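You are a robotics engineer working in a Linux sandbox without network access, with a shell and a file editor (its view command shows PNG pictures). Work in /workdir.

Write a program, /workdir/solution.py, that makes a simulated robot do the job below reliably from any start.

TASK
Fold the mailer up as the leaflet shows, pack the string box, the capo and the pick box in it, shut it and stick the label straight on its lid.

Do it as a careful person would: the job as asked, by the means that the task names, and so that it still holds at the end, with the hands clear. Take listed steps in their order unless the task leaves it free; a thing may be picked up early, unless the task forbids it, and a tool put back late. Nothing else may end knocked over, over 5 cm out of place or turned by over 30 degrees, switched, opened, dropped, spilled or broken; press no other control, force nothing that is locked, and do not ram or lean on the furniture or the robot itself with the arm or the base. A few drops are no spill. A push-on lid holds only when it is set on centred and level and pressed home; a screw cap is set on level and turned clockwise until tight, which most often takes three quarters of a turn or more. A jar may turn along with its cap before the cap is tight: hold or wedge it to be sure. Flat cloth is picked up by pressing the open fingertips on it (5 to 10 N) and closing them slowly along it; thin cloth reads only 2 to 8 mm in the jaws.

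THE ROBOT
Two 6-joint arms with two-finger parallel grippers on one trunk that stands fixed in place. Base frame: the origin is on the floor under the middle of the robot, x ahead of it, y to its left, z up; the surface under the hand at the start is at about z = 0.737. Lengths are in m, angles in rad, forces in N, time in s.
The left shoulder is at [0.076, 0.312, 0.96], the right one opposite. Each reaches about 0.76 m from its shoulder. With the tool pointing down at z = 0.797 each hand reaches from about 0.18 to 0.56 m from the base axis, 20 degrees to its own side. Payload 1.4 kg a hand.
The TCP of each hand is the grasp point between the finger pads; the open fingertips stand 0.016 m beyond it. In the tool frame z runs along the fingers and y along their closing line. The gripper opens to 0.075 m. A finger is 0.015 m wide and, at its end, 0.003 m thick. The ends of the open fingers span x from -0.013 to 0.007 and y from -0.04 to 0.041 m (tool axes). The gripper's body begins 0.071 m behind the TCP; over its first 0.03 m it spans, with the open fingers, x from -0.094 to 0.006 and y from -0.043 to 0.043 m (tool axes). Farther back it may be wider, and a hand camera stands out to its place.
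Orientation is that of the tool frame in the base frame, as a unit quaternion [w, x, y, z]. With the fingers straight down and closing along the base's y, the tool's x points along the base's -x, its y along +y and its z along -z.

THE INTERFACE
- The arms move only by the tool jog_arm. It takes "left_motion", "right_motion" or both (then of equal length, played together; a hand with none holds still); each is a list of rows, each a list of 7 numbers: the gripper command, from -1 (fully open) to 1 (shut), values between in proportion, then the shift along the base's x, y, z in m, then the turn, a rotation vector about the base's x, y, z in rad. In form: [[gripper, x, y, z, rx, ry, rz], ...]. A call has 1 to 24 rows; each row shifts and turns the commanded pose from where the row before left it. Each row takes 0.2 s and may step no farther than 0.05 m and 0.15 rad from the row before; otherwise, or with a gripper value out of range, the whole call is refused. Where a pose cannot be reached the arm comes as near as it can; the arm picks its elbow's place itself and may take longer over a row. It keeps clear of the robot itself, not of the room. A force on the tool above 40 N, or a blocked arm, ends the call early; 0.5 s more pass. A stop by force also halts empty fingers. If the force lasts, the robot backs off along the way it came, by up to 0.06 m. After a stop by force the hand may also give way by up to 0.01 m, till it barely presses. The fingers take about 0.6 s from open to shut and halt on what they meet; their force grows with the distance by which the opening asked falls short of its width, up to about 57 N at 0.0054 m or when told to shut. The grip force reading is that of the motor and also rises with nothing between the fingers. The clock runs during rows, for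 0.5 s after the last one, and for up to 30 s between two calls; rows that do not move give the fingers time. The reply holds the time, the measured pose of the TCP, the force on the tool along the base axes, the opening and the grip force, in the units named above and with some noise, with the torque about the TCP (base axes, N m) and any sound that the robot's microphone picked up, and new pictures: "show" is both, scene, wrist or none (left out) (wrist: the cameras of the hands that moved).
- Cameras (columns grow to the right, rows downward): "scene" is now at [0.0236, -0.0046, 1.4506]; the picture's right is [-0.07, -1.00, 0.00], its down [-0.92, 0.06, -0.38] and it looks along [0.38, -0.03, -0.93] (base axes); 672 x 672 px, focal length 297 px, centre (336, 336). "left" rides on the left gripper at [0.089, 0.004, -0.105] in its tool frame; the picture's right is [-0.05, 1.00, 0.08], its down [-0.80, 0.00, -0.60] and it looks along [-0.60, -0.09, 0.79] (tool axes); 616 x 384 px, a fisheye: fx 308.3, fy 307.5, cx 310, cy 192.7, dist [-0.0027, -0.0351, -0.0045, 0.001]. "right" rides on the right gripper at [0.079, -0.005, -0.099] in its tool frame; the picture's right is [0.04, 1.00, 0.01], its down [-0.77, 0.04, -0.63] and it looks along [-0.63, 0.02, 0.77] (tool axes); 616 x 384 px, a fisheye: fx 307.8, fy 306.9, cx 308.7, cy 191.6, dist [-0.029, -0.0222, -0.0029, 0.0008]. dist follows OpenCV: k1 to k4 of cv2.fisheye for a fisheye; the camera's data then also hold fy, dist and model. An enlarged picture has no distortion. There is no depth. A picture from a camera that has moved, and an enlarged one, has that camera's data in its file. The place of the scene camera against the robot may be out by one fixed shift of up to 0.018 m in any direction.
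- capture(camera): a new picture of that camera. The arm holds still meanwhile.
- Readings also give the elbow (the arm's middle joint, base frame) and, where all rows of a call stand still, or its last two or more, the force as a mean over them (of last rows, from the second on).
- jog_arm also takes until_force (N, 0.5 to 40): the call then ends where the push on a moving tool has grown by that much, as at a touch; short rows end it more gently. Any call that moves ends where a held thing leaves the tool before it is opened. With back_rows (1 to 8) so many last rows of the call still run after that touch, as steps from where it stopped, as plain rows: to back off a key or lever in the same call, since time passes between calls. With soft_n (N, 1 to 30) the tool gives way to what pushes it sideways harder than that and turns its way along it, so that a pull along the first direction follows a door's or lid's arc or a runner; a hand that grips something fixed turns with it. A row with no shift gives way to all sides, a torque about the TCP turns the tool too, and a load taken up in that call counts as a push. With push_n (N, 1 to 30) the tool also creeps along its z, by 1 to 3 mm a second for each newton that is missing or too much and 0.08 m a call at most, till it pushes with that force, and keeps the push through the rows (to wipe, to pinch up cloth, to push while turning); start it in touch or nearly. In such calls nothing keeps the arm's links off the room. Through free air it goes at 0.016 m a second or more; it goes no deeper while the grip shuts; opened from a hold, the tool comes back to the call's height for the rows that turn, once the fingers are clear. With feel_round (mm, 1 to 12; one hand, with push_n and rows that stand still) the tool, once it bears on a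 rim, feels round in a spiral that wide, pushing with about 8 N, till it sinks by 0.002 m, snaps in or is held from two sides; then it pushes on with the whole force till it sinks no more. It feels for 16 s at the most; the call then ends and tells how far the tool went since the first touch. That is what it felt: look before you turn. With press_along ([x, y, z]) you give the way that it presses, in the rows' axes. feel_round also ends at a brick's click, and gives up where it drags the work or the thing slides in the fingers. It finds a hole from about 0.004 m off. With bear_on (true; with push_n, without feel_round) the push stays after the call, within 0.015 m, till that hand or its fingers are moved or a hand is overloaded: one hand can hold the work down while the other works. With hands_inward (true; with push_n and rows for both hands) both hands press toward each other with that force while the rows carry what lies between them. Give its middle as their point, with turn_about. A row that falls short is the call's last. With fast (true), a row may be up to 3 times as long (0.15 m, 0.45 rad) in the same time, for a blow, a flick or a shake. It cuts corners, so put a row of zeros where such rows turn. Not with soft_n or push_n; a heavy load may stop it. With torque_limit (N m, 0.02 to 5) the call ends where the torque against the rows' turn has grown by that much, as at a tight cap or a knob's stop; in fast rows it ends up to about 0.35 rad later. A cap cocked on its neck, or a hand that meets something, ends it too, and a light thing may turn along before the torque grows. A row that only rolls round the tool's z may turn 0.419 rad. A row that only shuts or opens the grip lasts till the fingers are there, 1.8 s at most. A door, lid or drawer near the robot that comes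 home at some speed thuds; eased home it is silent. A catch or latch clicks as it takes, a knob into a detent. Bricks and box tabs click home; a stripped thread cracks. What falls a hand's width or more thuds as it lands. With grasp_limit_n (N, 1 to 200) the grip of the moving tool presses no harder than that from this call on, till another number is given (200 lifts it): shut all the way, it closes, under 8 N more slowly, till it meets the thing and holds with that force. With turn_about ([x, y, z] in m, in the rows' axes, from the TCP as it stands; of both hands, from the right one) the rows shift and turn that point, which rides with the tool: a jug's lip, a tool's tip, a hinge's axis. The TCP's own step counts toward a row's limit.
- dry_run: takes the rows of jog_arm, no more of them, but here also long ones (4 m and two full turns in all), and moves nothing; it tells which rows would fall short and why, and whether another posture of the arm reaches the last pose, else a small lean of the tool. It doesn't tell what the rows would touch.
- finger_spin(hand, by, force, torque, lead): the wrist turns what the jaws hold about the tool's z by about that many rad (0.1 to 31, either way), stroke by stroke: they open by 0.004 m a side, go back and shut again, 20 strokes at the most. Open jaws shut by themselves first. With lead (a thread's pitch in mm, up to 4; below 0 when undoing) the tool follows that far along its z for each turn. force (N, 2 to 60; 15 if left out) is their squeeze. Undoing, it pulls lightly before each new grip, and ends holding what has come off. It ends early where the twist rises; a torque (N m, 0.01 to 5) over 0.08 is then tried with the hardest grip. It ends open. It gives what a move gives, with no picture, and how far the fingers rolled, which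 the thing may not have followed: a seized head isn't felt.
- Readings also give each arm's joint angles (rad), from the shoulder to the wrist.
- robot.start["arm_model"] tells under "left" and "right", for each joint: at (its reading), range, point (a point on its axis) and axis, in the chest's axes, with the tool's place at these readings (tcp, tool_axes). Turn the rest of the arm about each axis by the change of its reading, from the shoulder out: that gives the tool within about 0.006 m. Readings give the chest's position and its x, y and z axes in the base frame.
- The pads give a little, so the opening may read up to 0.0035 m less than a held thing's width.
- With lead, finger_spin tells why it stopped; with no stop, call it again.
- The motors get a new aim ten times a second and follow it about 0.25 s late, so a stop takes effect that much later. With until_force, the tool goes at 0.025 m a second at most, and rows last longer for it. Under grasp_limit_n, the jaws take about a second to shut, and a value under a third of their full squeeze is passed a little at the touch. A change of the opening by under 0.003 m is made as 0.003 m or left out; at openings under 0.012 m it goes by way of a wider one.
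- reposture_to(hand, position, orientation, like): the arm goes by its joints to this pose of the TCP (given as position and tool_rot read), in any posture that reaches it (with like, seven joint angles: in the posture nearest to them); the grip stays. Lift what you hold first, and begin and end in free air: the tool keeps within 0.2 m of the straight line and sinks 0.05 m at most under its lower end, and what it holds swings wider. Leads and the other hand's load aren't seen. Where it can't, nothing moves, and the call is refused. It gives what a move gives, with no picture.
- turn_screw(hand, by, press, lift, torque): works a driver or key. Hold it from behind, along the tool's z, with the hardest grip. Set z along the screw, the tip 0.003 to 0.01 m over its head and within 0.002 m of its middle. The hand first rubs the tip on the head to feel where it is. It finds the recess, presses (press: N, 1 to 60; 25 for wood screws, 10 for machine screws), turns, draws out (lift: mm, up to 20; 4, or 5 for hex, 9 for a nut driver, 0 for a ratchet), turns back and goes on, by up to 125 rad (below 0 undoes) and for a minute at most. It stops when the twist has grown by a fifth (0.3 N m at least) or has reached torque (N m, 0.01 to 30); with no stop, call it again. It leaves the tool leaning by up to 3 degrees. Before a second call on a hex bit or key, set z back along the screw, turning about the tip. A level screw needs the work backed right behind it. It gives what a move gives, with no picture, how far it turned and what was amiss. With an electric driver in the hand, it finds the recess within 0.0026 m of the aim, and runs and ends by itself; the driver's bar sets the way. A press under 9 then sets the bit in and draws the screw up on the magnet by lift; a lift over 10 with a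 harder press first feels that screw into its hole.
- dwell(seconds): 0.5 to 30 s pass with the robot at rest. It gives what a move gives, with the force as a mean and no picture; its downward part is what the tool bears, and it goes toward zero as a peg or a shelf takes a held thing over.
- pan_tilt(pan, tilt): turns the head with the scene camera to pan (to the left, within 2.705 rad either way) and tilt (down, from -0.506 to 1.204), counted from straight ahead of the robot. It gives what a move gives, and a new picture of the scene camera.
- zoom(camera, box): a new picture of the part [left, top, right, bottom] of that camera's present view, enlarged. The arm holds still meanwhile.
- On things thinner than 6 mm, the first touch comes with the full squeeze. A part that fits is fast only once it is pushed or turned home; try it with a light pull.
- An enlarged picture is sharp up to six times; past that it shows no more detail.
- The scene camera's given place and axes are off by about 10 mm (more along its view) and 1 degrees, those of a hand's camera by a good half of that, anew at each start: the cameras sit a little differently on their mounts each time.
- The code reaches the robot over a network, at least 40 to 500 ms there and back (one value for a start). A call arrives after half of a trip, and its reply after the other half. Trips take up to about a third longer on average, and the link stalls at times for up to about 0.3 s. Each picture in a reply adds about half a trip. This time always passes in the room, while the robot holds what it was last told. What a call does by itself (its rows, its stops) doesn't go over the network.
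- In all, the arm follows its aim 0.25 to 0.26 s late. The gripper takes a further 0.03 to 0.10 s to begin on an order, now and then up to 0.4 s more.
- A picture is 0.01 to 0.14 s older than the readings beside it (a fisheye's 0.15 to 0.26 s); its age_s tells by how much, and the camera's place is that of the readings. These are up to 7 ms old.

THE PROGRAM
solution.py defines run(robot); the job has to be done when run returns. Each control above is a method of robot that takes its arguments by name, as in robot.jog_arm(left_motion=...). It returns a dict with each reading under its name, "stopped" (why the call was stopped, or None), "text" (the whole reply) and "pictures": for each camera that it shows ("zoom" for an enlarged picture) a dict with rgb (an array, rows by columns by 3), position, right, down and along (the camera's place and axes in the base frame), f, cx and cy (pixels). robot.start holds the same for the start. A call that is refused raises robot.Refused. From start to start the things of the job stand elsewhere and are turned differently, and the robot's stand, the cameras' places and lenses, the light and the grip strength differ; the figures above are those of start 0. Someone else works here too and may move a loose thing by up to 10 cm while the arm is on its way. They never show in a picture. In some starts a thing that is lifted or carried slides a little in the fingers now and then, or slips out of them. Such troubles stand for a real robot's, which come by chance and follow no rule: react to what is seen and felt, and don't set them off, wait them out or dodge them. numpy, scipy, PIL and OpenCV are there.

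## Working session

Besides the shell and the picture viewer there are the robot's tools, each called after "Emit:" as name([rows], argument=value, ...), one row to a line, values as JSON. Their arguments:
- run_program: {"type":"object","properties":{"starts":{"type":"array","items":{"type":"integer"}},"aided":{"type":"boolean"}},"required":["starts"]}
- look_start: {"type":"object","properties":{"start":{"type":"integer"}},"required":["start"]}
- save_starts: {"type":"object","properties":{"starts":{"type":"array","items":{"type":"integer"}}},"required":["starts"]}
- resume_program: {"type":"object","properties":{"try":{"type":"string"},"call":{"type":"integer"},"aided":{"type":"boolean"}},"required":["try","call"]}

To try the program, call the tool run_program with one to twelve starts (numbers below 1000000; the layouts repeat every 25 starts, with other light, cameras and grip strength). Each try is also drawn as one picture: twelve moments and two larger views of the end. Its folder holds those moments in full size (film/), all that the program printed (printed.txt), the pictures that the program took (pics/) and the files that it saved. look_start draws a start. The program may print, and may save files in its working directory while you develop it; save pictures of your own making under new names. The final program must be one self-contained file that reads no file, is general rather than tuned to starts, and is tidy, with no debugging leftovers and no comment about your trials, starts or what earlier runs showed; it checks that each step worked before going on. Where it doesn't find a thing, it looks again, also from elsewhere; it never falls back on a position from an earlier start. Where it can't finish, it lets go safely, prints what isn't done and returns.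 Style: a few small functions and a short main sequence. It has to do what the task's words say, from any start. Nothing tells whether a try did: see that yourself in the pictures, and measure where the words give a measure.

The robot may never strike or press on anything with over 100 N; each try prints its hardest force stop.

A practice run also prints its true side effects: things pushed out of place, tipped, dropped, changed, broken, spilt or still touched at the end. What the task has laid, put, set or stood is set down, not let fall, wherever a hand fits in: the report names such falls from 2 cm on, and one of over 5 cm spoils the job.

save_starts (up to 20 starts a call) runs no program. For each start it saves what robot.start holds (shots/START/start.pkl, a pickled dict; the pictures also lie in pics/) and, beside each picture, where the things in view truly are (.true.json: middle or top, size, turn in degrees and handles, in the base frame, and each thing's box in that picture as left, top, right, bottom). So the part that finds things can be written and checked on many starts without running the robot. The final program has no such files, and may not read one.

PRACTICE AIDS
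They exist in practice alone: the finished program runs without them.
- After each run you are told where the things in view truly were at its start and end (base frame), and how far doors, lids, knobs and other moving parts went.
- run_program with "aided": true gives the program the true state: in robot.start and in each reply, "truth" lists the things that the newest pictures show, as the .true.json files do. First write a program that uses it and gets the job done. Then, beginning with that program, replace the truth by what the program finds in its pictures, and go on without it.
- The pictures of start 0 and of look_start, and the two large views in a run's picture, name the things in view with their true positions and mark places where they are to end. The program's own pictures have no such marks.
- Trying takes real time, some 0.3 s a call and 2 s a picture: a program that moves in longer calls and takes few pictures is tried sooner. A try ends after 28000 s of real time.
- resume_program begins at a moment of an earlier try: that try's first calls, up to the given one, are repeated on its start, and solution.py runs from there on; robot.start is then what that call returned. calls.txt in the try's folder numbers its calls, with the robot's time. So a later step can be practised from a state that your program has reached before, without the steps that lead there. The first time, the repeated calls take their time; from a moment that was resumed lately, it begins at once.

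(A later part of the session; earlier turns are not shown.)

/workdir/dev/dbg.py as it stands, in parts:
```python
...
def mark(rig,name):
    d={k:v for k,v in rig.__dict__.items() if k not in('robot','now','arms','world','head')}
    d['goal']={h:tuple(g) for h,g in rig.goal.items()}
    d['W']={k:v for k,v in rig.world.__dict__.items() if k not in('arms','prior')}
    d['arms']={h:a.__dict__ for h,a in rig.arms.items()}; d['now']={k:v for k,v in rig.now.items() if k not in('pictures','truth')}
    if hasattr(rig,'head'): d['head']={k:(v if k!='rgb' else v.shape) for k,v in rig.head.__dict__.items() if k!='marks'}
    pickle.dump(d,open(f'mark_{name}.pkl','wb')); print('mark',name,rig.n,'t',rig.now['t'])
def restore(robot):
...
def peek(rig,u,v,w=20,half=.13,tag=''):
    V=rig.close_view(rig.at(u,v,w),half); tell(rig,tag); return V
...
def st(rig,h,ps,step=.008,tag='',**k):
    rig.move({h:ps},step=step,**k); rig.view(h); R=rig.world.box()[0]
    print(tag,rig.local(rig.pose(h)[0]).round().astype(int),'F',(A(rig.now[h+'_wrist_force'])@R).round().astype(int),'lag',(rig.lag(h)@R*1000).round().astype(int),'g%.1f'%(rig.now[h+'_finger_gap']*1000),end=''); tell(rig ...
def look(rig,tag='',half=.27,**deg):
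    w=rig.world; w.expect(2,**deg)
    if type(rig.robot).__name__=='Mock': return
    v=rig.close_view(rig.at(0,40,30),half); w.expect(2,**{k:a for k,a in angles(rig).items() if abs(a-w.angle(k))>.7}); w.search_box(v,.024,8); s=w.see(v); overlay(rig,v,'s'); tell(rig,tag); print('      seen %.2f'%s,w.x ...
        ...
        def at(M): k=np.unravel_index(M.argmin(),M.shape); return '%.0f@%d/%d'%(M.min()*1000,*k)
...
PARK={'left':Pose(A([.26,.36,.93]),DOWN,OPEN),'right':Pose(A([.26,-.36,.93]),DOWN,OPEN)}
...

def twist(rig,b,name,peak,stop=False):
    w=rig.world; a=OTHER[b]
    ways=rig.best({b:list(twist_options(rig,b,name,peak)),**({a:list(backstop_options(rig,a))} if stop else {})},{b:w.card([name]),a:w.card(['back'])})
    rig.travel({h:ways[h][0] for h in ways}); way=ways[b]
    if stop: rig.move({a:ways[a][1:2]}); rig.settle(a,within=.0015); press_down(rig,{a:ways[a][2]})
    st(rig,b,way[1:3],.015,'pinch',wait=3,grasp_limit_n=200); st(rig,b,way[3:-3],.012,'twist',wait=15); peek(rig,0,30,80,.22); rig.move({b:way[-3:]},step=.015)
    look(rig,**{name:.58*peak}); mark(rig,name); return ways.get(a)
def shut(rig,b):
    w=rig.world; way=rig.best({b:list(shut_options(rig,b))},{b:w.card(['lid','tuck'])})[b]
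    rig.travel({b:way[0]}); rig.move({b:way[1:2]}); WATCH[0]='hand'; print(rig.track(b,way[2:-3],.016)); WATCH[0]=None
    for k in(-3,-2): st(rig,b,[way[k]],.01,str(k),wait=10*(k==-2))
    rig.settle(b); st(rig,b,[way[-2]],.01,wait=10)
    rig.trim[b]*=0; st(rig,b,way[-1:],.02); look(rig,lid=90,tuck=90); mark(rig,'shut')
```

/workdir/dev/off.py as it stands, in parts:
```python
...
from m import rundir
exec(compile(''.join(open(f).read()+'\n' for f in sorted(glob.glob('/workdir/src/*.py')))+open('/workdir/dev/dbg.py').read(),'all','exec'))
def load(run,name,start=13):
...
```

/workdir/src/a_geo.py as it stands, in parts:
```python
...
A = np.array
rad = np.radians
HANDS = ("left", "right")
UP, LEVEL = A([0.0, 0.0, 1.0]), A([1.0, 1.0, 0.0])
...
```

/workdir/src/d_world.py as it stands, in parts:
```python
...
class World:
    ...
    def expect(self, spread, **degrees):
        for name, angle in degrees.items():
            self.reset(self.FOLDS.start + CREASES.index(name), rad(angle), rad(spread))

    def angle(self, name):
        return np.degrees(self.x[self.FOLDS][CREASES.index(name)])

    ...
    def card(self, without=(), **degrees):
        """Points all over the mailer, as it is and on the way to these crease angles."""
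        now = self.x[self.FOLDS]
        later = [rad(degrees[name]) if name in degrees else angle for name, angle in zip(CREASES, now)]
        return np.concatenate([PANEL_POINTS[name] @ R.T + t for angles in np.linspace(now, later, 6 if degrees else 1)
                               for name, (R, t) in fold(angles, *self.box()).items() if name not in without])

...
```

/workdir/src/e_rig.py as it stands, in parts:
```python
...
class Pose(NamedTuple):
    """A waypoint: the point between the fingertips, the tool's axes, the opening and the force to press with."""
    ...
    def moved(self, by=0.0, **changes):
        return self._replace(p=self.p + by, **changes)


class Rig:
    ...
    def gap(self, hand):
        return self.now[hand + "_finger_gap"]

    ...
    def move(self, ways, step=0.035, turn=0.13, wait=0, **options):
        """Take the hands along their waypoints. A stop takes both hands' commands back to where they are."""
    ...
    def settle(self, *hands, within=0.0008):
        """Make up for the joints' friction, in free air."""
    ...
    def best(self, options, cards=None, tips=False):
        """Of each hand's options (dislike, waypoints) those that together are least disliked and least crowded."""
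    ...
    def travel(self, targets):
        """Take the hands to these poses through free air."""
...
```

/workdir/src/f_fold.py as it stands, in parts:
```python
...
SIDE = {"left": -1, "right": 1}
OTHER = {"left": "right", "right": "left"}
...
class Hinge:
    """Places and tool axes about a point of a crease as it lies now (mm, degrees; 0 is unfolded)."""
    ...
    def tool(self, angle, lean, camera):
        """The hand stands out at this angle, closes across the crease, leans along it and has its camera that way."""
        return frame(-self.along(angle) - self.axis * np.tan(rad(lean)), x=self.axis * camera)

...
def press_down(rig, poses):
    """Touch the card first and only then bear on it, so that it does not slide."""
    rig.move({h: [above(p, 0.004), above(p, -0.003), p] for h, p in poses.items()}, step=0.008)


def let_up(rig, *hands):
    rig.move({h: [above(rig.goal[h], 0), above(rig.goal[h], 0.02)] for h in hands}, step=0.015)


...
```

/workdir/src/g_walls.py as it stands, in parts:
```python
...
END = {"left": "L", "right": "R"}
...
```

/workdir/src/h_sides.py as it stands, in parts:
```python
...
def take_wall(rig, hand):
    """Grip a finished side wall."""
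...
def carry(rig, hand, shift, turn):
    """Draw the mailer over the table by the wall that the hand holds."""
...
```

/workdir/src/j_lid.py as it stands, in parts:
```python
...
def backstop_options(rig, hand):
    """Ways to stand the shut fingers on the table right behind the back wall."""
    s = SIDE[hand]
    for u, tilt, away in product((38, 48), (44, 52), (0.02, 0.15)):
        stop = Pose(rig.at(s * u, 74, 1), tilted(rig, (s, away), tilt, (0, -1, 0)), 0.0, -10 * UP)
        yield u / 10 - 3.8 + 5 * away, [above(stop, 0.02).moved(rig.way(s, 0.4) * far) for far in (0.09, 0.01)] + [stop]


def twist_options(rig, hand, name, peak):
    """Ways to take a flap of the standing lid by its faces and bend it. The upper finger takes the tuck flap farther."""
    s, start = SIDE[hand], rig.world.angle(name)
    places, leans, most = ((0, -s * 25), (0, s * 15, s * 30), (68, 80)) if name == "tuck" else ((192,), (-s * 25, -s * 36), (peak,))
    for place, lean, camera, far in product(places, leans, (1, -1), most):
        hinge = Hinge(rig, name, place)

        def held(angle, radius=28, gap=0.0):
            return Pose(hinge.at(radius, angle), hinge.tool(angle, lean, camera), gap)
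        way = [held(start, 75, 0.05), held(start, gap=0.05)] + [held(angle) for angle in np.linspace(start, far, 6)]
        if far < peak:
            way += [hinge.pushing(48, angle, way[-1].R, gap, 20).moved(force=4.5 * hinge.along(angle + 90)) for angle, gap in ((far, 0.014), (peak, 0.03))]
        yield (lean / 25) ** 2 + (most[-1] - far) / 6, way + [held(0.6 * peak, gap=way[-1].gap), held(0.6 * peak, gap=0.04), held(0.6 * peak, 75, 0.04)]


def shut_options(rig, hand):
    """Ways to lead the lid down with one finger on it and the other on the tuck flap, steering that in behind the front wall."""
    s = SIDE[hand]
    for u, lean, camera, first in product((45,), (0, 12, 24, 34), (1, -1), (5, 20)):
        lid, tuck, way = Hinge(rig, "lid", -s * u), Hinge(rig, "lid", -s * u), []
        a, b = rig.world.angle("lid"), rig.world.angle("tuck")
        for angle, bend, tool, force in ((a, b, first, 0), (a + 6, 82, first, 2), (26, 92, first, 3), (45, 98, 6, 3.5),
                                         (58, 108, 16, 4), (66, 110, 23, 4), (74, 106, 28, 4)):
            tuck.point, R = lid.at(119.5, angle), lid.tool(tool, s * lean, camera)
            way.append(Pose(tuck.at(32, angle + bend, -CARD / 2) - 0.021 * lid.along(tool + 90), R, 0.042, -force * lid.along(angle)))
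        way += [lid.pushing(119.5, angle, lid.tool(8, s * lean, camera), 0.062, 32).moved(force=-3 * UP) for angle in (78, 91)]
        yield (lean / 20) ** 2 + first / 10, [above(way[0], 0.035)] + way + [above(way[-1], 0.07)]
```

```bash
cd /workdir && cat > dev/x26.py <<'E'
def bring(rig,h,x,y,yaw):
    w=rig.world; take_wall(rig,h)
    for k in range(3):
        b=w.x[w.BOX]; d=A([x-b[0],y-b[1],0]); turn=rad(yaw)-b[5]
        if np.linalg.norm(d)<.008 and abs(turn)<rad(2): break
        carry(rig,h,d,turn); look(rig)
    g=rig.goal[h]; rig.move({h:[g.moved(gap=.04),g.moved(-.06*g.R[:,2],gap=.04)]},step=.015); look(rig)
def run(robot):
    rig=restore(robot); w=rig.world; L,R=HANDS; w.expect(4,lid=5,tuck=0); look(rig); print(rig.now['t'])
    rig.move({L:[rig.goal[L]]},grasp_limit_n=200)
    bring(rig,L,.41,.035,-90); mark(rig,'placed')
    back=twist(rig,R,'wingR',122,True); let_up(rig,L); rig.trim[L]*=0; rig.move({L:back[:1]})
    back=twist(rig,L,'wingL',122,True); twist(rig,L,'tuck',105); shut(rig,L)
E
./mo x26 073 packed; python3 m.py 073 500 2 './ov_37*'
```

```text
resume 073_start13 call 375
  plan cost 1.9 room 19 0.0s l d1.8 [-95 -45  76] tilt 20@-90 cam@-90
  plan cost 22.6 room 19 0.0s l d0.0 [-95 -24  19] tilt 20@-90 cam@-90
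  why l 0 cost 22.6 d0.0 slack 972@4/2 table 30@4/3 robot 19@0/28 card -6@3/7 | [-64 -44  19] tilt 20@-86 cam@-86 > [-32 -63  19] tilt 20@-81 cam@-81
  plan cost 2.6 room 19 0.0s r d1.0 [162  61 132] tilt 65@-1 cam@5 | l d0.1 [-122  107   21] tilt 52@179 cam@-91
  plan cost 2.6 room 15 0.0s l d1.0 [-162   58  132] tilt 65@-177 cam@177 | r d0.8 [122 107  21] tilt 44@9 cam@-86
  plan cost 5.1 room 19 0.0s l d3.4 [  0  56 251] tilt 30@-176 cam@-1
  plan cost 3.4 room 19 0.0s l d3.4 [ 45  52 227] tilt 34@-177 cam@178
mock calls 67 t 93.30000000000007
runs/073_start13 1 (500, 500)
```

View /tmp/a.png

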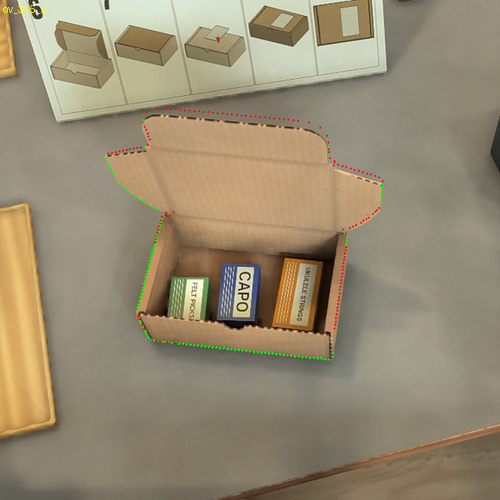

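Emit:
resume_program(try="073_start13", call=375, aided=true)

```text
start 13: the program ran to its end; ended at 717 s after 86 calls; force stops 0; side effects: pa mailer lid is still touched; pa mailer flap is still touched; picture: runs/078_start13/film.png
truly, at the start (base frame, m): mailer middle [0.399, 0.083, 0.751], turned -89.0 degrees; string box middle [0.335, 0.376, 0.764], turned -79.0 degrees; mailer inside top [0.403, 0.083, 0.753], turned -89.0 degrees; capo middle [0.419, 0.398, 0.765], turned -76.0 degrees; pick box middle [0.491, 0.401, 0.765], turned -145.0 degrees; label middle [0.572, -0.274, 0.825], turned -74.0 degrees; mailer right front ear middle [0.313, -0.04, 0.751], turned to -0.0 degrees (shut 90.0, open 0.0); mailer left inner wall middle [0.397, 0.27, 0.751], turned to 0.0 degrees (shut 90.0, open 0.0); mailer left wall top middle [0.398, 0.24, 0.751], turned to 0.0 degrees (shut 90.0, open 0.0); mailer front wall middle [0.31, 0.082, 0.751], turned to 0.0 degrees (shut 90.0, open 0.0); mailer left front ear middle [0.31, 0.204, 0.751], turned to -0.0 degrees (shut 90.0, open 0.0); mailer left outer wall middle [0.398, 0.209, 0.751], turned to 0.0 degrees (shut 90.0, open 0.0); spares tray middle [0.419, 0.398, 0.755], turned -76.0 degrees; mailer right outer wall middle [0.4, -0.043, 0.751], turned to 0.0 degrees (shut 90.0, open 0.0); mailer right wall top middle [0.401, -0.074, 0.751], turned to 0.0 degrees (shut 90.0, open 0.0); mailer right inner wall middle [0.401, -0.104, 0.751], turned to 0.0 degrees (shut 90.0, open 0.0)
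truly, at the end (base frame, m): mailer middle [0.382, 0.008, 0.751], turned -98.0 degrees; string box middle [0.387, -0.044, 0.762], turned 173.0 degrees; mailer inside top [0.386, 0.007, 0.753], turned -98.0 degrees; capo middle [0.389, 0.02, 0.764], turned 178.0 degrees; pick box middle [0.375, 0.075, 0.763], turned 173.0 degrees; label middle [0.572, -0.274, 0.825], turned -74.0 degrees; mailer back wall middle [0.442, -0.001, 0.779], turned to 91.0 degrees (shut 90.0, open 0.0); mailer tuck flap middle [0.364, 0.01, 0.923], turned to 31.5 degrees (shut 90.0, open 0.0); mailer lid middle [0.413, 0.003, 0.859], turned to 27.9 degrees (shut 90.0, open 0.0); mailer right lid wing middle [0.382, -0.085, 0.851], turned to 77.5 degrees (shut 90.0, open 0.0); mailer right back ear middle [0.402, -0.091, 0.777], turned to 89.5 degrees (shut 90.0, open 0.0); mailer right inner wall middle [0.369, -0.083, 0.778], turned to 84.4 degrees (shut 90.0, open 0.0); mailer right outer wall middle [0.368, -0.09, 0.779], turned to 89.5 degrees (shut 90.0, open 0.0); mailer right wall top middle [0.368, -0.087, 0.806], turned to 94.9 degrees (shut 90.0, open 0.0); mailer left inner wall middle [0.395, 0.099, 0.778], turned to 84.6 degrees (shut 90.0, open 0.0); mailer left outer wall middle [0.396, 0.105, 0.779], turned to 89.5 degrees (shut 90.0, open 0.0)
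truly, parts that move: mailer right front ear turns from 90 (shut) to 0 (open) degrees: -0 at the start, -0 to 90.9 on the way, 89.5 at the end; mailer left inner wall turns from 90 (shut) to 0 (open) degrees: 0 at the start, 0 to 90.6 on the way, 84.6 at the end; mailer left wall top turns from 90 (shut) to 0 (open) degrees: 0 at the start, 0 to 95.6 on the way, 95.6 at the end; mailer front wall turns from 90 (shut) to 0 (open) degrees: 0 at the start, 0 to 89.5 on the way, 89.5 at the end; mailer left front ear turns from 90 (shut) to 0 (open) degrees: -0 at the start, -0 to -0 on the way, -0 at the end; mailer left outer wall turns from 90 (shut) to 0 (open) degrees: 0 at the start, 0 to 90.3 on the way, 89.5 at the end; mailer right outer wall turns from 90 (shut) to 0 (open) degrees: 0 at the start, 0 to 90.5 on the way, 89.5 at the end; mailer right wall top turns from 90 (shut) to 0 (open) degrees: 0 at the start, 0 to 95 on the way, 94.9 at the end
124] F [1 0 1] lag [-1  8  6] g2.2  397  box [403  38 751 -91   0] lid=4 wingR=119
  398   
  400  box [407  37 751 -88   0] fearR=90 wingR=68
      seen 0.81 [403.1  32.8 751.2] -89.4
mark wingR 400 t 630.9
  plan cost 2.4 room 16 0.0s l d1.0 [-162   56  132] tilt 65@-178 cam@168 | r d0.8 [122 107  21] tilt 44@9 cam@-86
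pinch [-113   56  128] F [ 1 -1  0] lag [-2  0  4] g2.2  409  box [405  38 751 -89   0] 
twist [-69  31 128] F [0 1 0] lag [-3  0  2] g2.2  412  box [413  30 751 -85   0] wingL=117
  413   
  415   lid=6 wingL=67
      seen 0.72 [409.1  26.4 751.2] -87.5
mark wingL 415 t 661.0
  plan cost 3.5 room 19 0.0s l d3.4 [  0  43 250] tilt 31@-169 cam@176
pinch [  3  48 202] F [1 0 0] lag [-3  0  1] g1.9  418   
twist [  7  22 151] F [0 0 4] lag [-19  -9 -32] g30.7  421  box [415  28 751 -87   0] lid=21 tuck=48
  422   
  424   back=91 lid=9 tuck=28
      seen 0.91 [411.9  24.4 751.2] -88.1
mark tuck 424 t 680.3
  plan cost 3.6 room 19 0.0s l d3.4 [ 45  43 238] tilt 34@-171 cam@176
[ 49  40 189] e [-4 -7  1] F [0 1 0] trim [-3 -6  1] d [0 0]  428   lid=15
[ 48  30 184] e [-3 -4 -2] F [2 2 2] trim [-5 -9 -1] d [0 0]  430   lid=20
[ 46  27 181] e [-2 -8 -8] F [2 2 4] trim [ -7 -15  -7] d [0 0]  432   innerR=94 lid=22 topR=85
[ 46  21 178] e [-2 -5 -8] F [0 2 5] trim [ -8 -19 -13] d [0 0]  434   innerR=89 lid=24 topR=90 tuck=31
[ 46  19 176] e [ -2  -6 -10] F [0 2 7] trim [ -9 -21 -19] d [0 0]  436   tuck=35 wingR=66
[ 46  17 175] e [ -1  -6 -11] F [-2  1  9] trim [ -7 -20 -21] d [0 0]  438   innerL=88 innerR=86 lid=26 topR=93 tuck=38
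[ 47  16 174] e [ -2  -7 -11] F [-2  0  8] trim [ -7 -19 -22] d [0 0]  440   innerL=86 topR=95
[ 48  17 173] e [ -3  -9 -12] F [-1  0  8] trim [ -7 -19 -22] d [0 0]  442   innerR=85
[ 48  17 173] e [ -3  -9 -12] F [-1  1  8] trim [ -6 -19 -23] d [0 0]  444   
[ 48  18 173] e [ -3 -10 -11] F [-3  1 10] trim [ -6 -19 -23] d [0 0]  446   
[ 48  18 173] e [ -3  -9 -11] F [-3  0 10] trim [ -6 -19 -23] d [0 0]  448   
0.12063839760303197
-3 [ 93  16 175] F [-9 -2 25] lag [ -65 -102 -142] g60.8  450  box [411  16 773 -89  13] bearR=91 tuck=50 wingR=73
-2 [104  16 175] F [-10  -3  27] lag [ -77 -105 -161] g61.1  452  box [412  15 778 -89  16] tuck=59 wingR=77
 [106  16 173] F [-2  0 21] lag [ -80  -93 -146] g60.8  458   lid=28 tuck=56 wingR=89
 [ 82 -16 174] F [1 3 7] lag [-37 -43 -54] g61.4  460  box [382   8 751 -98   0] topL=96 tuck=32 wingL=69 wingR=78
  461   
      seen 0.18 [395.6  12.8 751.2] -84.1
mark shut 461 t 716.3
```

```bash
cd /workdir && head -30 runs/078_start13/printed.txt; python3 m.py 078 400 4 398 413 418 421 422 424 428 434 448 452 460 461
```

```text
  376  box [446  94 751 -98   0] bearL=90 front=89 innerL=91 lid=7 outerL=90 topL=90
      seen 0.82 [443.4  88.4 751.2] -99.0
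586.5
  plan cost 1.9 room 19 0.0s l d1.8 [-95 -45  76] tilt 20@-90 cam@-90
  plan cost 22.9 room 19 0.0s l d0.0 [-95 -24  19] tilt 20@-90 cam@-90
  why l 0 cost 22.9 d0.0 slack 972@4/2 table 30@4/3 robot 19@0/28 card -6@3/7 | [-64 -44  19] tilt 20@-85 cam@-85 > [-32 -63  19] tilt 20@-81 cam@-81
  381  box [435  41 753 -89   2] back=89 innerR=97 topR=82
      seen 0.91 [430.9  36.5 751.2] -89.7
  plan cost 36.4 room 19 0.0s l d0.0 [-94 -44  19] tilt 20@-90 cam@-90
  why l 0 cost 36.4 d0.0 slack 894@4/2 table 30@4/3 robot 19@0/28 card -6@1/6 | [-93 -55  19] tilt 20@-90 cam@-90 > [-93 -65  19] tilt 20@-91 cam@-91
  383  box [419  33 754 -89   2] 
      seen 0.86 [415.6  29.1 751.2] -89.9
  plan cost 36.2 room 19 0.0s l d0.0 [-100  -50   19] tilt 20@-90 cam@-90
  why l 0 cost 36.2 d0.0 slack 858@4/2 table 30@0/3 robot 19@0/28 card -7@1/7 | [-103  -53   19] tilt 20@-90 cam@-90 > [-106  -55   19] tilt 20@-90 cam@-90
  385  box [413  34 755 -89   3] 
      seen 0.83 [409.9  30.6 751.2] -89.7
  387  box [407  36 751 -86   0] 
      seen 0.83 [403.1  32.4 751.2] -87.7
mark placed 387 t 603.4
  plan cost 1.5 room 19 0.0s r d1.0 [162  54 132] tilt 65@-3 cam@11 | l d0.1 [-122  107   21] tilt 44@179 cam@-91
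pinch [119  47 124] F [-1  0  1] lag [-4  7  7] g2.2  394  box [403  36 751 -88   0] outerR=90
twist [ 74  22 124] F [1 0 1] lag [-1  8  6] g2.2  397  box [403  38 751 -91   0] lid=4 wingR=119
  398   
  400  box [407  37 751 -88   0] fearR=90 wingR=68
      seen 0.81 [403.1  32.8 751.2] -89.4
mark wingR 400 t 630.9
  plan cost 2.4 room 16 0.0s l d1.0 [-162   56  132] tilt 65@-178 cam@168 | r d0.8 [122 107  21] tilt 44@9 cam@-86
pinch [-113   56  128] F [ 1 -1  0] lag [-2  0  4] g2.2  409  box [405  38 751 -89   0] 
twist [-69  31 128] F [0 1 0] lag [-3  0  2] g2.2  412  box [413  30 751 -85   0] wingL=117
  413   
runs/078_start13 2 (800, 400)
```

View /tmp/a.png

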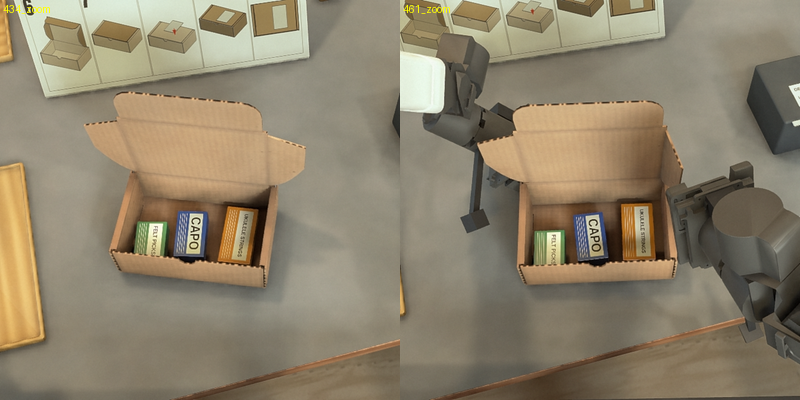

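```bash
cd /workdir && ls runs/078_start13/pics/*.png | tail -42 | xargs -n1 basename | tr '\n' ' '
```

```text
434_zoom.png 435_zoom.png 441_zoom.png 443_zoom.png 445_zoom.png 447_zoom.png 454_right.png 457_right.png 458_zoom.png 461_zoom.png 470_left.png 473_left.png 474_zoom.png 476_zoom.png 480_left.png 483_left.png 484_zoom.png 486_zoom.png 490_left.png 492_left.png 494_left.png 496_left.png 498_left.png 500_left.png 502_left.png 504_left.png 506_left.png 508_left.png 510_left.png 513_left.png 515_left.png 521_left.png 523_left.png 524_zoom.png 
```

```bash
cd /workdir && python3 m.py 078 400 4 458 474 484 486 480 483 496 510 524
```

```text
runs/078_start13 9 (1600, 1049)
```

View /tmp/a.png

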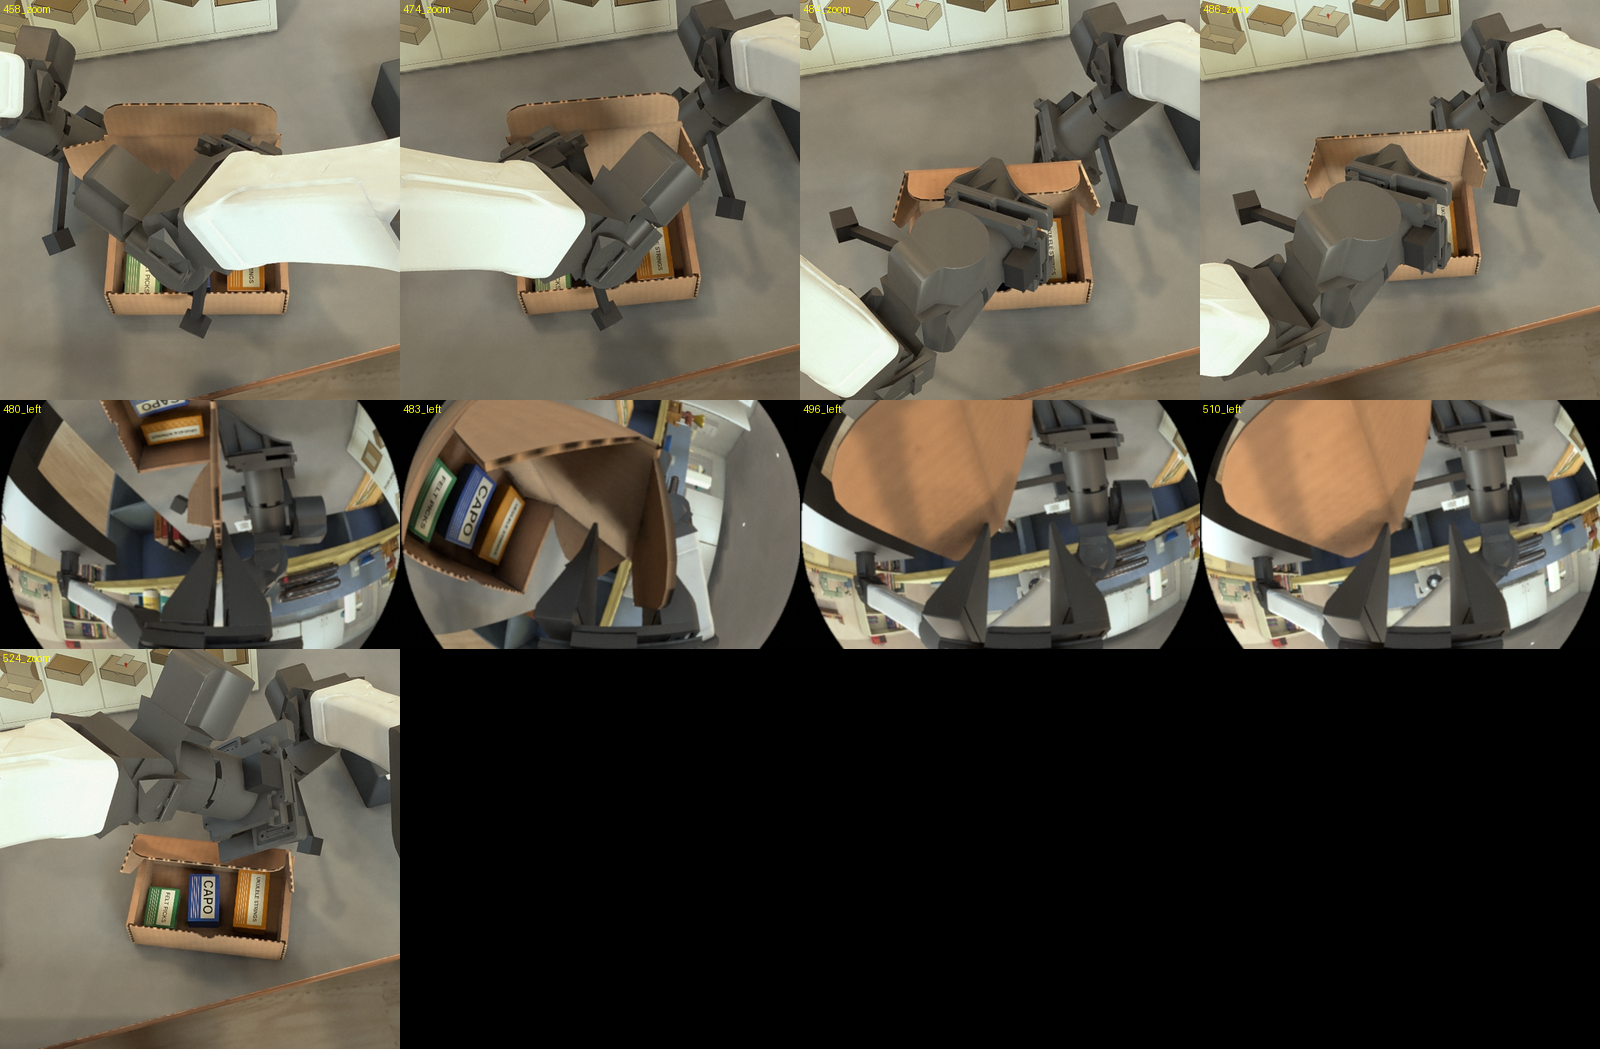

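```bash
cd /workdir && python3 - <<'E'
s=open('src/j_lid.py').read()
a=s.index('def twist_options'); b=s.index('def shut_options')
s=s[:a]+'''def front_hold_options(rig, hand):
    """Ways to grip the front wall."""
    s = SIDE[hand]
    for u, lean, camera in product((50, 62), (15, 30, 42), (1, -1)):
        wall = Hinge(rig, "front", s * u)
        grip = Pose(wall.at(37, 90), wall.tool(90, -s * lean, camera))
        yield (lean / 40) ** 2 + u / 20 - 2.5, [grip.moved(-0.05 * grip.R[:, 2], gap=0.03), grip.moved(gap=0.03), grip]


def wing_options(rig, hand, side, peak):
    """Ways to take a wing of the standing lid by its faces from above and bend it in."""
    name, s = "wing" + END[side], SIDE[side]
    wing, start = Hinge(rig, name, 198), rig.world.angle(name)
    for lean in (55, 65, 75):
        def held(angle, gap=0.0, back=0.0):
            R = wing.tool(angle, -s * lean, -s)
            return Pose(wing.at(29, angle) - back * R[:, 2], R, gap)
        yield (lean - 55) / 8, [held(start, 0.04, 0.05), held(start, 0.04)] + [held(angle) for angle in np.linspace(start, peak, 8)] + [
            held(90), held(90, 0.03), held(90, 0.03, 0.06)]


def tuck_options(rig, hand, peak):
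    """Ways to take the tuck flap by its faces and bend it forward, while the lid leans back and bears the hand."""
    s, a, b = SIDE[hand], rig.world.angle("lid"), rig.world.angle("tuck")
    for u, lean, camera, back in product((0, s * 25), (0, 15, 30, 42), (1, -1), (-25, -35, -45)):
        lid, tuck = Hinge(rig, "lid", u), Hinge(rig, "lid", u)

        def held(angle, bend, radius=27, gap=0.0, force=0.0):
            tuck.point = lid.at(119.5, angle)
            return Pose(tuck.at(radius, angle + bend), tuck.tool(angle + bend, s * lean, camera), gap, -force * UP)
        way = [held(a, b, 75, 0.05), held(a, b, gap=0.05), held(a, b)]
        way += [held(a + (back - a) * k, b + (peak - b) * k, force=5) for k in (0.2, 0.4, 0.6, 0.8, 1)]
        yield (lean / 30) ** 2 - back / 10 - 2.5 + abs(u) / 50, way + [held(0, 0.58 * peak, r, gap) for r, gap in ((27, 0), (27, 0.04), (75, 0.04))]


'''+s[b:]
open('src/j_lid.py','w').write(s)
s=open('dev/dbg.py').read()
a=s.index('def twist('); b=s.index('def shut(')
s=s[:a]+'''def wing(rig,b,side,peak=152):
    w=rig.world; a=OTHER[b]; name='wing'+END[side]
    ways=rig.best({b:list(wing_options(rig,b,side,peak)),a:list(front_hold_options(rig,a))},{b:w.card([name,'tuck','lid']),a:w.card(['front'])})
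    rig.travel({h:ways[h][0] for h in ways}); way=ways[b]
    rig.move({h:ways[h][1:3] for h in ways},step=.02,wait=3,grasp_limit_n=200); print('gaps',rig.gap(a),rig.gap(b))
    st(rig,b,way[3:-3],.015,'twist',wait=15); peek(rig,0,30,80,.22); rig.move({b:way[-3:],a:ways[a][::-1]},step=.02)
    look(rig,**{name:.58*peak}); mark(rig,name)
def tuck(rig,b,peak=105):
    w=rig.world; way=rig.best({b:list(tuck_options(rig,b,peak))},{b:w.card(['tuck','lid','wingL','wingR'])})[b]
    rig.travel({b:way[0]}); st(rig,b,way[1:3],.02,'pinch',wait=3); st(rig,b,way[3:-3],.015,'twist',wait=15); peek(rig,0,30,80,.22); rig.move({b:way[-3:]},step=.02)
    look(rig,tuck=.58*peak,lid=0); mark(rig,'tuck')
'''+s[b:]
s=s.replace('''    w=rig.world; way=rig.best({b:list(shut_options(rig,b))},{b:w.card(['lid','tuck'])})[b]
    rig.travel({b:way[0]}); rig.move''','''    w=rig.world; a=OTHER[b]; ways=rig.best({b:list(shut_options(rig,b)),a:list(backstop_options(rig,a))},{b:w.card(['lid','tuck','wingL','wingR']),a:w.card(['back'])}); way=ways[b]
    rig.travel({h:ways[h][0] for h in ways}); rig.move({a:ways[a][1:2]}); rig.settle(a,within=.0015); press_down(rig,{a:ways[a][2]}); mark(rig,'stop'); rig.move''')
open('dev/dbg.py','w').write(s)
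E
cat > dev/x27.py <<'E'
def run(robot):
    rig=restore(robot); w=rig.world; L,R=HANDS
    wing(rig,R,R); wing(rig,L,L); rig.travel({R:PARK[R]}); tuck(rig,L); shut(rig,L)
E
./mo x27 078 placed
```

```text
resume 078_start13 call 387
  why r 2 cost inf d2.5 slack -967@5/5 table 142@6/5 robot 19@0/28 card 53@9/22 | [ 88  26 135] tilt 20@-88 cam@93 > [ 87   5 191] tilt 20@-90 cam@90
  why r 1 cost inf d1.2 slack -976@5/5 table 139@6/5 robot 19@0/28 card 40@9/22 | [ 88  26 135] tilt 30@-88 cam@93 > [ 87  -5 187] tilt 30@-90 cam@90
  why r 0 cost inf d0.0 slack -990@5/5 table 135@6/17 robot 19@0/28 card 34@9/22 | [ 88  26 135] tilt 40@-87 cam@93 > [ 87 -13 181] tilt 40@-90 cam@90
  why l 0 cost 0.2 d0.1 slack 827@0/3 table 50@1/2 robot 19@0/28 card 30@1/6 | [-50 -61  38] tilt 15@-180 cam@180 > [-50 -61  38] tilt 15@-180 cam@180
  why l 2 cost 0.6 d0.6 slack 873@1/2 table 48@1/2 robot 19@0/28 card 21@1/6 | [-50 -61  38] tilt 30@-180 cam@180 > [-50 -61  38] tilt 30@-180 cam@180
  why l 6 cost 0.8 d0.7 slack 830@0/3 table 50@1/2 robot 19@0/28 card 19@1/6 | [-62 -61  38] tilt 15@-180 cam@180 > [-62 -61  38] tilt 15@-180 cam@180
  why l 4 cost 1.1 d1.1 slack 745@1/2 table 45@1/2 robot 19@0/28 card 14@1/6 | [-50 -61  38] tilt 42@-180 cam@180 > [-50 -61  38] tilt 42@-180 cam@180
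ERROR Trouble('the arms have no room for this move') [('run', 1363), ('wing', 1344)]
```

```bash
cd /workdir && python3 - <<'E'
s=open('src/j_lid.py').read()
s=s.replace("for lean in (55, 65, 75):","for lean in (42, 50, 58):").replace("wing.tool(angle, -s * lean, -s)","wing.tool(angle, -s * lean, s)").replace("yield (lean - 55) / 8,","yield (lean - 42) / 4,")
open('src/j_lid.py','w').write(s)
E
./mo x27 078 placed
```

```text
resume 078_start13 call 387
  why r 2 cost 6.1 d4.0 slack 101@9/3 table 143@6/2 robot 19@0/28 card 64@9/26 | [ 88  26 135] tilt 37@-87 cam@-87 > [ 87 -11 183] tilt 37@-90 cam@-90
  why r 1 cost inf d2.0 slack -20@9/3 table 136@10/26 robot 19@0/28 card 61@9/26 | [ 88  26 135] tilt 45@-87 cam@-87 > [ 87 -17 177] tilt 45@-90 cam@-90
  why r 0 cost inf d0.0 slack -196@9/3 table 114@10/26 robot 19@0/28 card 62@9/26 | [ 88  26 135] tilt 53@-87 cam@-87 > [ 87 -23 171] tilt 53@-90 cam@-90
  why l 0 cost 0.2 d0.1 slack 827@0/3 table 50@1/2 robot 19@0/28 card 30@1/6 | [-50 -61  38] tilt 15@-180 cam@180 > [-50 -61  38] tilt 15@-180 cam@180
  why l 2 cost 0.6 d0.6 slack 873@1/2 table 48@1/2 robot 19@0/28 card 21@1/6 | [-50 -61  38] tilt 30@-180 cam@180 > [-50 -61  38] tilt 30@-180 cam@180
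  why l 6 cost 0.8 d0.7 slack 830@0/3 table 50@1/2 robot 19@0/28 card 19@1/6 | [-62 -61  38] tilt 15@-180 cam@180 > [-62 -61  38] tilt 15@-180 cam@180
  why l 4 cost 1.1 d1.1 slack 745@1/2 table 45@1/2 robot 19@0/28 card 14@1/6 | [-50 -61  38] tilt 42@-180 cam@180 > [-50 -61  38] tilt 42@-180 cam@180
ERROR Trouble('the arms have no room for this move') [('run', 1363), ('wing', 1344)]
```

```bash
cd /workdir && python3 - <<'E'
s=open('src/j_lid.py').read()
s=s.replace("for lean in (42, 50, 58):","for lean in (50, 58, 65):").replace("yield (lean - 42) / 4,","yield (lean - 50) / 4,").replace("product((50, 62), (15, 30, 42), (1, -1))","product((50, 62), (42, 52, 62), (1, -1))").replace("(lean / 40) ** 2 + u / 20","lean / 20 - 2 + u / 20")
open('src/j_lid.py','w').write(s)
E
./mo x27 078 placed
```

```text
resume 078_start13 call 387
  plan cost 17.0 room 19 0.0s r d3.8 [137  50 183] tilt 26@-12 cam@2 | l d1.1 [-94 -61  62] tilt 62@-180 cam@180
  why r 0 cost 3.9 d3.8 slack 178@9/3 table 144@6/2 robot 19@0/28 card 70@9/26 | [ 88  26 135] tilt 30@-88 cam@-87 > [ 87  -5 187] tilt 30@-90 cam@-90
  why l 0 cost 4.6 d1.1 slack 480@0/4 table -7@1/26 robot 19@0/28 card 1@1/12 | [-50 -61  38] tilt 62@-180 cam@180 > [-50 -61  38] tilt 62@-180 cam@180
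  plan cost 18.2 room 19 0.0s l d3.8 [-137   51  183] tilt 25@-169 cam@177 | r d1.1 [ 94 -61  62] tilt 62@-0 cam@0
  why l 0 cost 3.8 d3.8 slack 314@9/5 table 144@6/3 robot 19@0/28 card 52@9/26 | [-89  26 135] tilt 30@-93 cam@-94 > [-87  -5 187] tilt 30@-90 cam@-90
  why r 0 cost 4.8 d1.1 slack 520@0/4 table -7@1/26 robot 19@0/28 card 1@1/13 | [ 50 -61  38] tilt 62@-0 cam@0 > [ 50 -61  38] tilt 62@-0 cam@0
  plan cost 1.0 room 19 0.0s l d1.0 [  0  42 250] tilt 31@-169 cam@176
  plan cost 4.2 room 19 0.0s l d3.4 [ 45  57 230] tilt 34@-173 cam@177 | r d0.8 [122 107  21] tilt 44@9 cam@-86
mock calls 59 t 79.00000000000004
```

Emit:
resume_program(try="078_start13", call=387, aided=true)

```text
start 13: the program ran to its end; ended at 718 s after 78 calls; force stops 0; side effects: none; picture: runs/079_start13/film.png
truly, at the start (base frame, m): mailer middle [0.399, 0.083, 0.751], turned -89.0 degrees; string box middle [0.335, 0.376, 0.764], turned -79.0 degrees; mailer inside top [0.403, 0.083, 0.753], turned -89.0 degrees; capo middle [0.419, 0.398, 0.765], turned -76.0 degrees; pick box middle [0.491, 0.401, 0.765], turned -145.0 degrees; label middle [0.572, -0.274, 0.825], turned -74.0 degrees; mailer right front ear middle [0.313, -0.04, 0.751], turned to -0.0 degrees (shut 90.0, open 0.0); mailer left inner wall middle [0.397, 0.27, 0.751], turned to 0.0 degrees (shut 90.0, open 0.0); mailer left wall top middle [0.398, 0.24, 0.751], turned to 0.0 degrees (shut 90.0, open 0.0); mailer front wall middle [0.31, 0.082, 0.751], turned to 0.0 degrees (shut 90.0, open 0.0); mailer left front ear middle [0.31, 0.204, 0.751], turned to -0.0 degrees (shut 90.0, open 0.0); mailer left outer wall middle [0.398, 0.209, 0.751], turned to 0.0 degrees (shut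 90.0, open 0.0); spares tray middle [0.419, 0.398, 0.755], turned -76.0 degrees; mailer right outer wall middle [0.4, -0.043, 0.751], turned to 0.0 degrees (shut 90.0, open 0.0); mailer right wall top middle [0.401, -0.074, 0.751], turned to 0.0 degrees (shut 90.0, open 0.0); mailer right inner wall middle [0.401, -0.104, 0.751], turned to 0.0 degrees (shut 90.0, open 0.0)
truly, at the end (base frame, m): mailer middle [0.505, 0.1, 0.751], turned 167.0 degrees; string box middle [0.447, 0.112, 0.762], turned 79.0 degrees; mailer inside top [0.504, 0.096, 0.753], turned 167.0 degrees; capo middle [0.515, 0.105, 0.764], turned 84.0 degrees; pick box middle [0.575, 0.11, 0.763], turned 77.0 degrees; mailer back wall middle [0.492, 0.041, 0.779], turned to 91.0 degrees (shut 90.0, open 0.0); mailer right lid wing middle [0.39, 0.075, 0.867], turned to 1.5 degrees (shut 90.0, open 0.0); mailer left back ear middle [0.591, 0.046, 0.777], turned to 89.5 degrees (shut 90.0, open 0.0); mailer lid middle [0.494, 0.05, 0.865], turned to 8.1 degrees (shut 90.0, open 0.0); mailer right back ear middle [0.405, 0.088, 0.777], turned to 89.5 degrees (shut 90.0, open 0.0); mailer left inner wall middle [0.595, 0.08, 0.779], turned to 90.0 degrees (shut 90.0, open 0.0); mailer left outer wall middle [0.601, 0.078, 0.779], turned to 89.5 degrees (shut 90.0, open 0.0); mailer left wall top middle [0.598, 0.079, 0.806], turned to 90.1 degrees (shut 90.0, open 0.0); mailer right wall top middle [0.413, 0.121, 0.807], turned to 82.3 degrees (shut 90.0, open 0.0); mailer right inner wall middle [0.416, 0.121, 0.78], turned to 96.9 degrees (shut 90.0, open 0.0); mailer right outer wall middle [0.409, 0.122, 0.779], turned to 89.5 degrees (shut 90.0, open 0.0)
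truly, parts that move: mailer right front ear turns from 90 (shut) to 0 (open) degrees: -0 at the start, -0 to -0 on the way, -0 at the end; mailer left inner wall turns from 90 (shut) to 0 (open) degrees: 0 at the start, 0 to 90.6 on the way, 90 at the end; mailer left wall top turns from 90 (shut) to 0 (open) degrees: 0 at the start, 0 to 90.2 on the way, 90.1 at the end; mailer front wall turns from 90 (shut) to 0 (open) degrees: 0 at the start, 0 to 89.5 on the way, 89.5 at the end; mailer left front ear turns from 90 (shut) to 0 (open) degrees: -0 at the start, -0 to 89.5 on the way, 89.5 at the end; mailer left outer wall turns from 90 (shut) to 0 (open) degrees: 0 at the start, 0 to 90.3 on the way, 89.5 at the end; mailer right outer wall turns from 90 (shut) to 0 (open) degrees: 0 at the start, 0 to 89.5 on the way, 89.5 at the end; mailer right wall top turns from 90 (shut) to 0 (open) degrees: 0 at the start, 0 to 82.3 on the way, 82.3 at the end
st 3.8 d3.8 slack 308@0/3 table 145@6/3 robot 19@0/28 card 70@9/26 | [-89  28 136] tilt 29@-93 cam@-94 > [-87  -2 188] tilt 29@-90 cam@-90
  why r 0 cost 4.7 d1.1 slack 534@0/2 table -7@1/26 robot 19@0/28 card 1@2/13 | [ 50 -61  38] tilt 62@-0 cam@0 > [ 50 -61  38] tilt 62@-0 cam@0
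gaps 0.0 0.0
twist [-57  43 135] F [0 0 1] lag [-4 -1  1] g0.0  400  box [ 509   29  751 -177    0] lid=8
  401   
  403   
      seen 0.13 [415.1  56.4 751.2] -91.7
mark wingL 403 t 644.7
  plan cost 0.9 room 19 0.0s l d0.8 [-25  39 250] tilt 16@-158 cam@-2
pinch [-21  46 201] F [ 0 -1  0] lag [-4 -2  1] g0.0  407   
twist [-28  72 115] F [-1  1  0] lag [-4 -1  0] g0.0  410   fearL=90
  411   
  413   
      seen 0.14 [415.1  56.4 751.2] -89.7
mark tuck 413 t 666.9
  plan cost 3.7 room 19 0.0s l d3.4 [ 45  66 244] tilt 34@-173 cam@177 | r d0.1 [122 107  21] tilt 44@1 cam@-89
mark stop 421 t 681.4
[ 48  55 189] e [-3 -2  9] F [1 2 1] trim [-2 -1  7] d [0 0]  424  box [510  87 751 176   0] innerL=90 outerL=90
[ 46  41 186] e [-1  0  2] F [1 2 0] trim [-3 -1  9] d [0 0]  426   
[ 44  32 178] e [ 1 -1  1] F [1 1 1] trim [-2 -2 10] d [0 0]  428   lid=10
[ 44  20 168] e [ 1 -1  1] F [1 1 1] trim [-1 -3 10] d [0 0]  430   
[ 44  11 158] e [ 1 -3  1] F [1 1 0] trim [-1 -5 11] d [0 0]  432   bearL=90 lid=13
[ 46   5 154] e [-1 -5 -4] F [0 1 0] trim [-2 -9  7] d [ 0 -1]  434   
[ 42  -6 140] e [3 2 3] F [1 1 1] trim [ 0 -8 10] d [ 0 -1]  436   
[ 45 -10 132] e [ 0 -3 -1] F [0 0 1] trim [  0 -10   9] d [ 0 -1]  438   
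[ 44 -18 123] e [ 0 -3 -2] F [2 1 1] trim [  0 -13   8] d [-1 -1]  440  box [507  90 751 174   0] 
[ 44 -23 113] e [ 0 -1 -2] F [0 0 0] trim [  0 -14   6] d [-1 -1]  442  box [506  92 751 173   0] 
[ 44 -25 103] e [ 0 -3 -3] F [1 2 1] trim [  0 -16   3] d [-1 -2]  444   lid=11
[ 45 -25  96] e [-1 -6 -7] F [2 1 1] trim [  0 -21  -2] d [-1 -2]  446   
[ 47 -31  90] e [-3 -2 -6] F [ 0 -2  0] trim [ -2 -23  -7] d [-1 -2]  448   lid=10
[ 45 -38  77] e [-1  3  0] F [0 1 1] trim [ -3 -20  -7] d [ 0 -2]  450  box [505  94 751 171   0] wingR=2
[ 45 -37  69] e [-1 -1 -1] F [0 0 1] trim [ -4 -21  -8] d [-1 -2]  452   
0.0015851258425162555
-3 [ 39 -80  52] F [-1 -2  1] lag [-7 -2  1] g62.1  454  box [505  98 751 169   0] 
-2 [ 39 -83  34] F [ 0 -1  0] lag [-7 -2  0] g62.1  456  box [505 100 751 167   0] 
 [ 46 -56  45] F [0 1 0] lag [-5  0  3] g62.1  462   
 [ 51 -52 118] F [-1 -1  0] lag [-5 -2  6] g62.1  464   
  465   
      seen 0.00 [429.3  69.2 751.2] -93.7
mark shut 465 t 717.4
```

```bash
cd /workdir && head -12 runs/079_start13/printed.txt; ls runs/079_start13/pics/*.png | head -5;  python3 m.py 079 400 3 0-458 
```

```text
  plan cost 17.0 room 19 0.0s r d3.8 [137  50 183] tilt 26@-12 cam@2 | l d1.1 [-94 -61  62] tilt 62@-180 cam@180
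  why r 0 cost 3.9 d3.8 slack 178@9/3 table 144@6/2 robot 19@0/28 card 70@9/26 | [ 88  26 135] tilt 30@-88 cam@-87 > [ 87  -5 187] tilt 30@-90 cam@-90
  why l 0 cost 4.6 d1.1 slack 480@0/4 table -7@1/26 robot 19@0/28 card 1@1/12 | [-50 -61  38] tilt 62@-180 cam@180 > [-50 -61  38] tilt 62@-180 cam@180
gaps 0.0 0.0022
twist [ 74  26 136] F [ 1 -1  2] lag [-13  14   1] g2.2  392  box [529 -68 756 122   3] back=90 front=90 innerR=97 outerR=90 topL=90 topR=82
  393   bearR=90
  395  box [ 510   26  751 -175    0] lid=4
      seen 0.06 [403.1  48.4 751.2] -95.7
mark wingR 395 t 623.7
  plan cost 15.3 room 19 0.0s l d3.8 [-137   54  183] tilt 25@-172 cam@177 | r d1.1 [ 94 -61  62] tilt 62@-0 cam@0
  why l 0 cost 3.8 d3.8 slack 308@0/3 table 145@6/3 robot 19@0/28 card 70@9/26 | [-89  28 136] tilt 29@-93 cam@-94 > [-87  -2 188] tilt 29@-90 cam@-90
  why r 0 cost 4.7 d1.1 slack 534@0/2 table -7@1/26 robot 19@0/28 card 1@2/13 | [ 50 -61  38] tilt 62@-0 cam@0 > [ 50 -61  38] tilt 62@-0 cam@0
runs/079_start13/pics/448_zoom.png
runs/079_start13/pics/454_right.png
runs/079_start13/pics/455_zoom.png
runs/079_start13/pics/457_zoom.png
runs/079_start13/pics/462_left.png
runs/079_start13 4 (1200, 800)
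```

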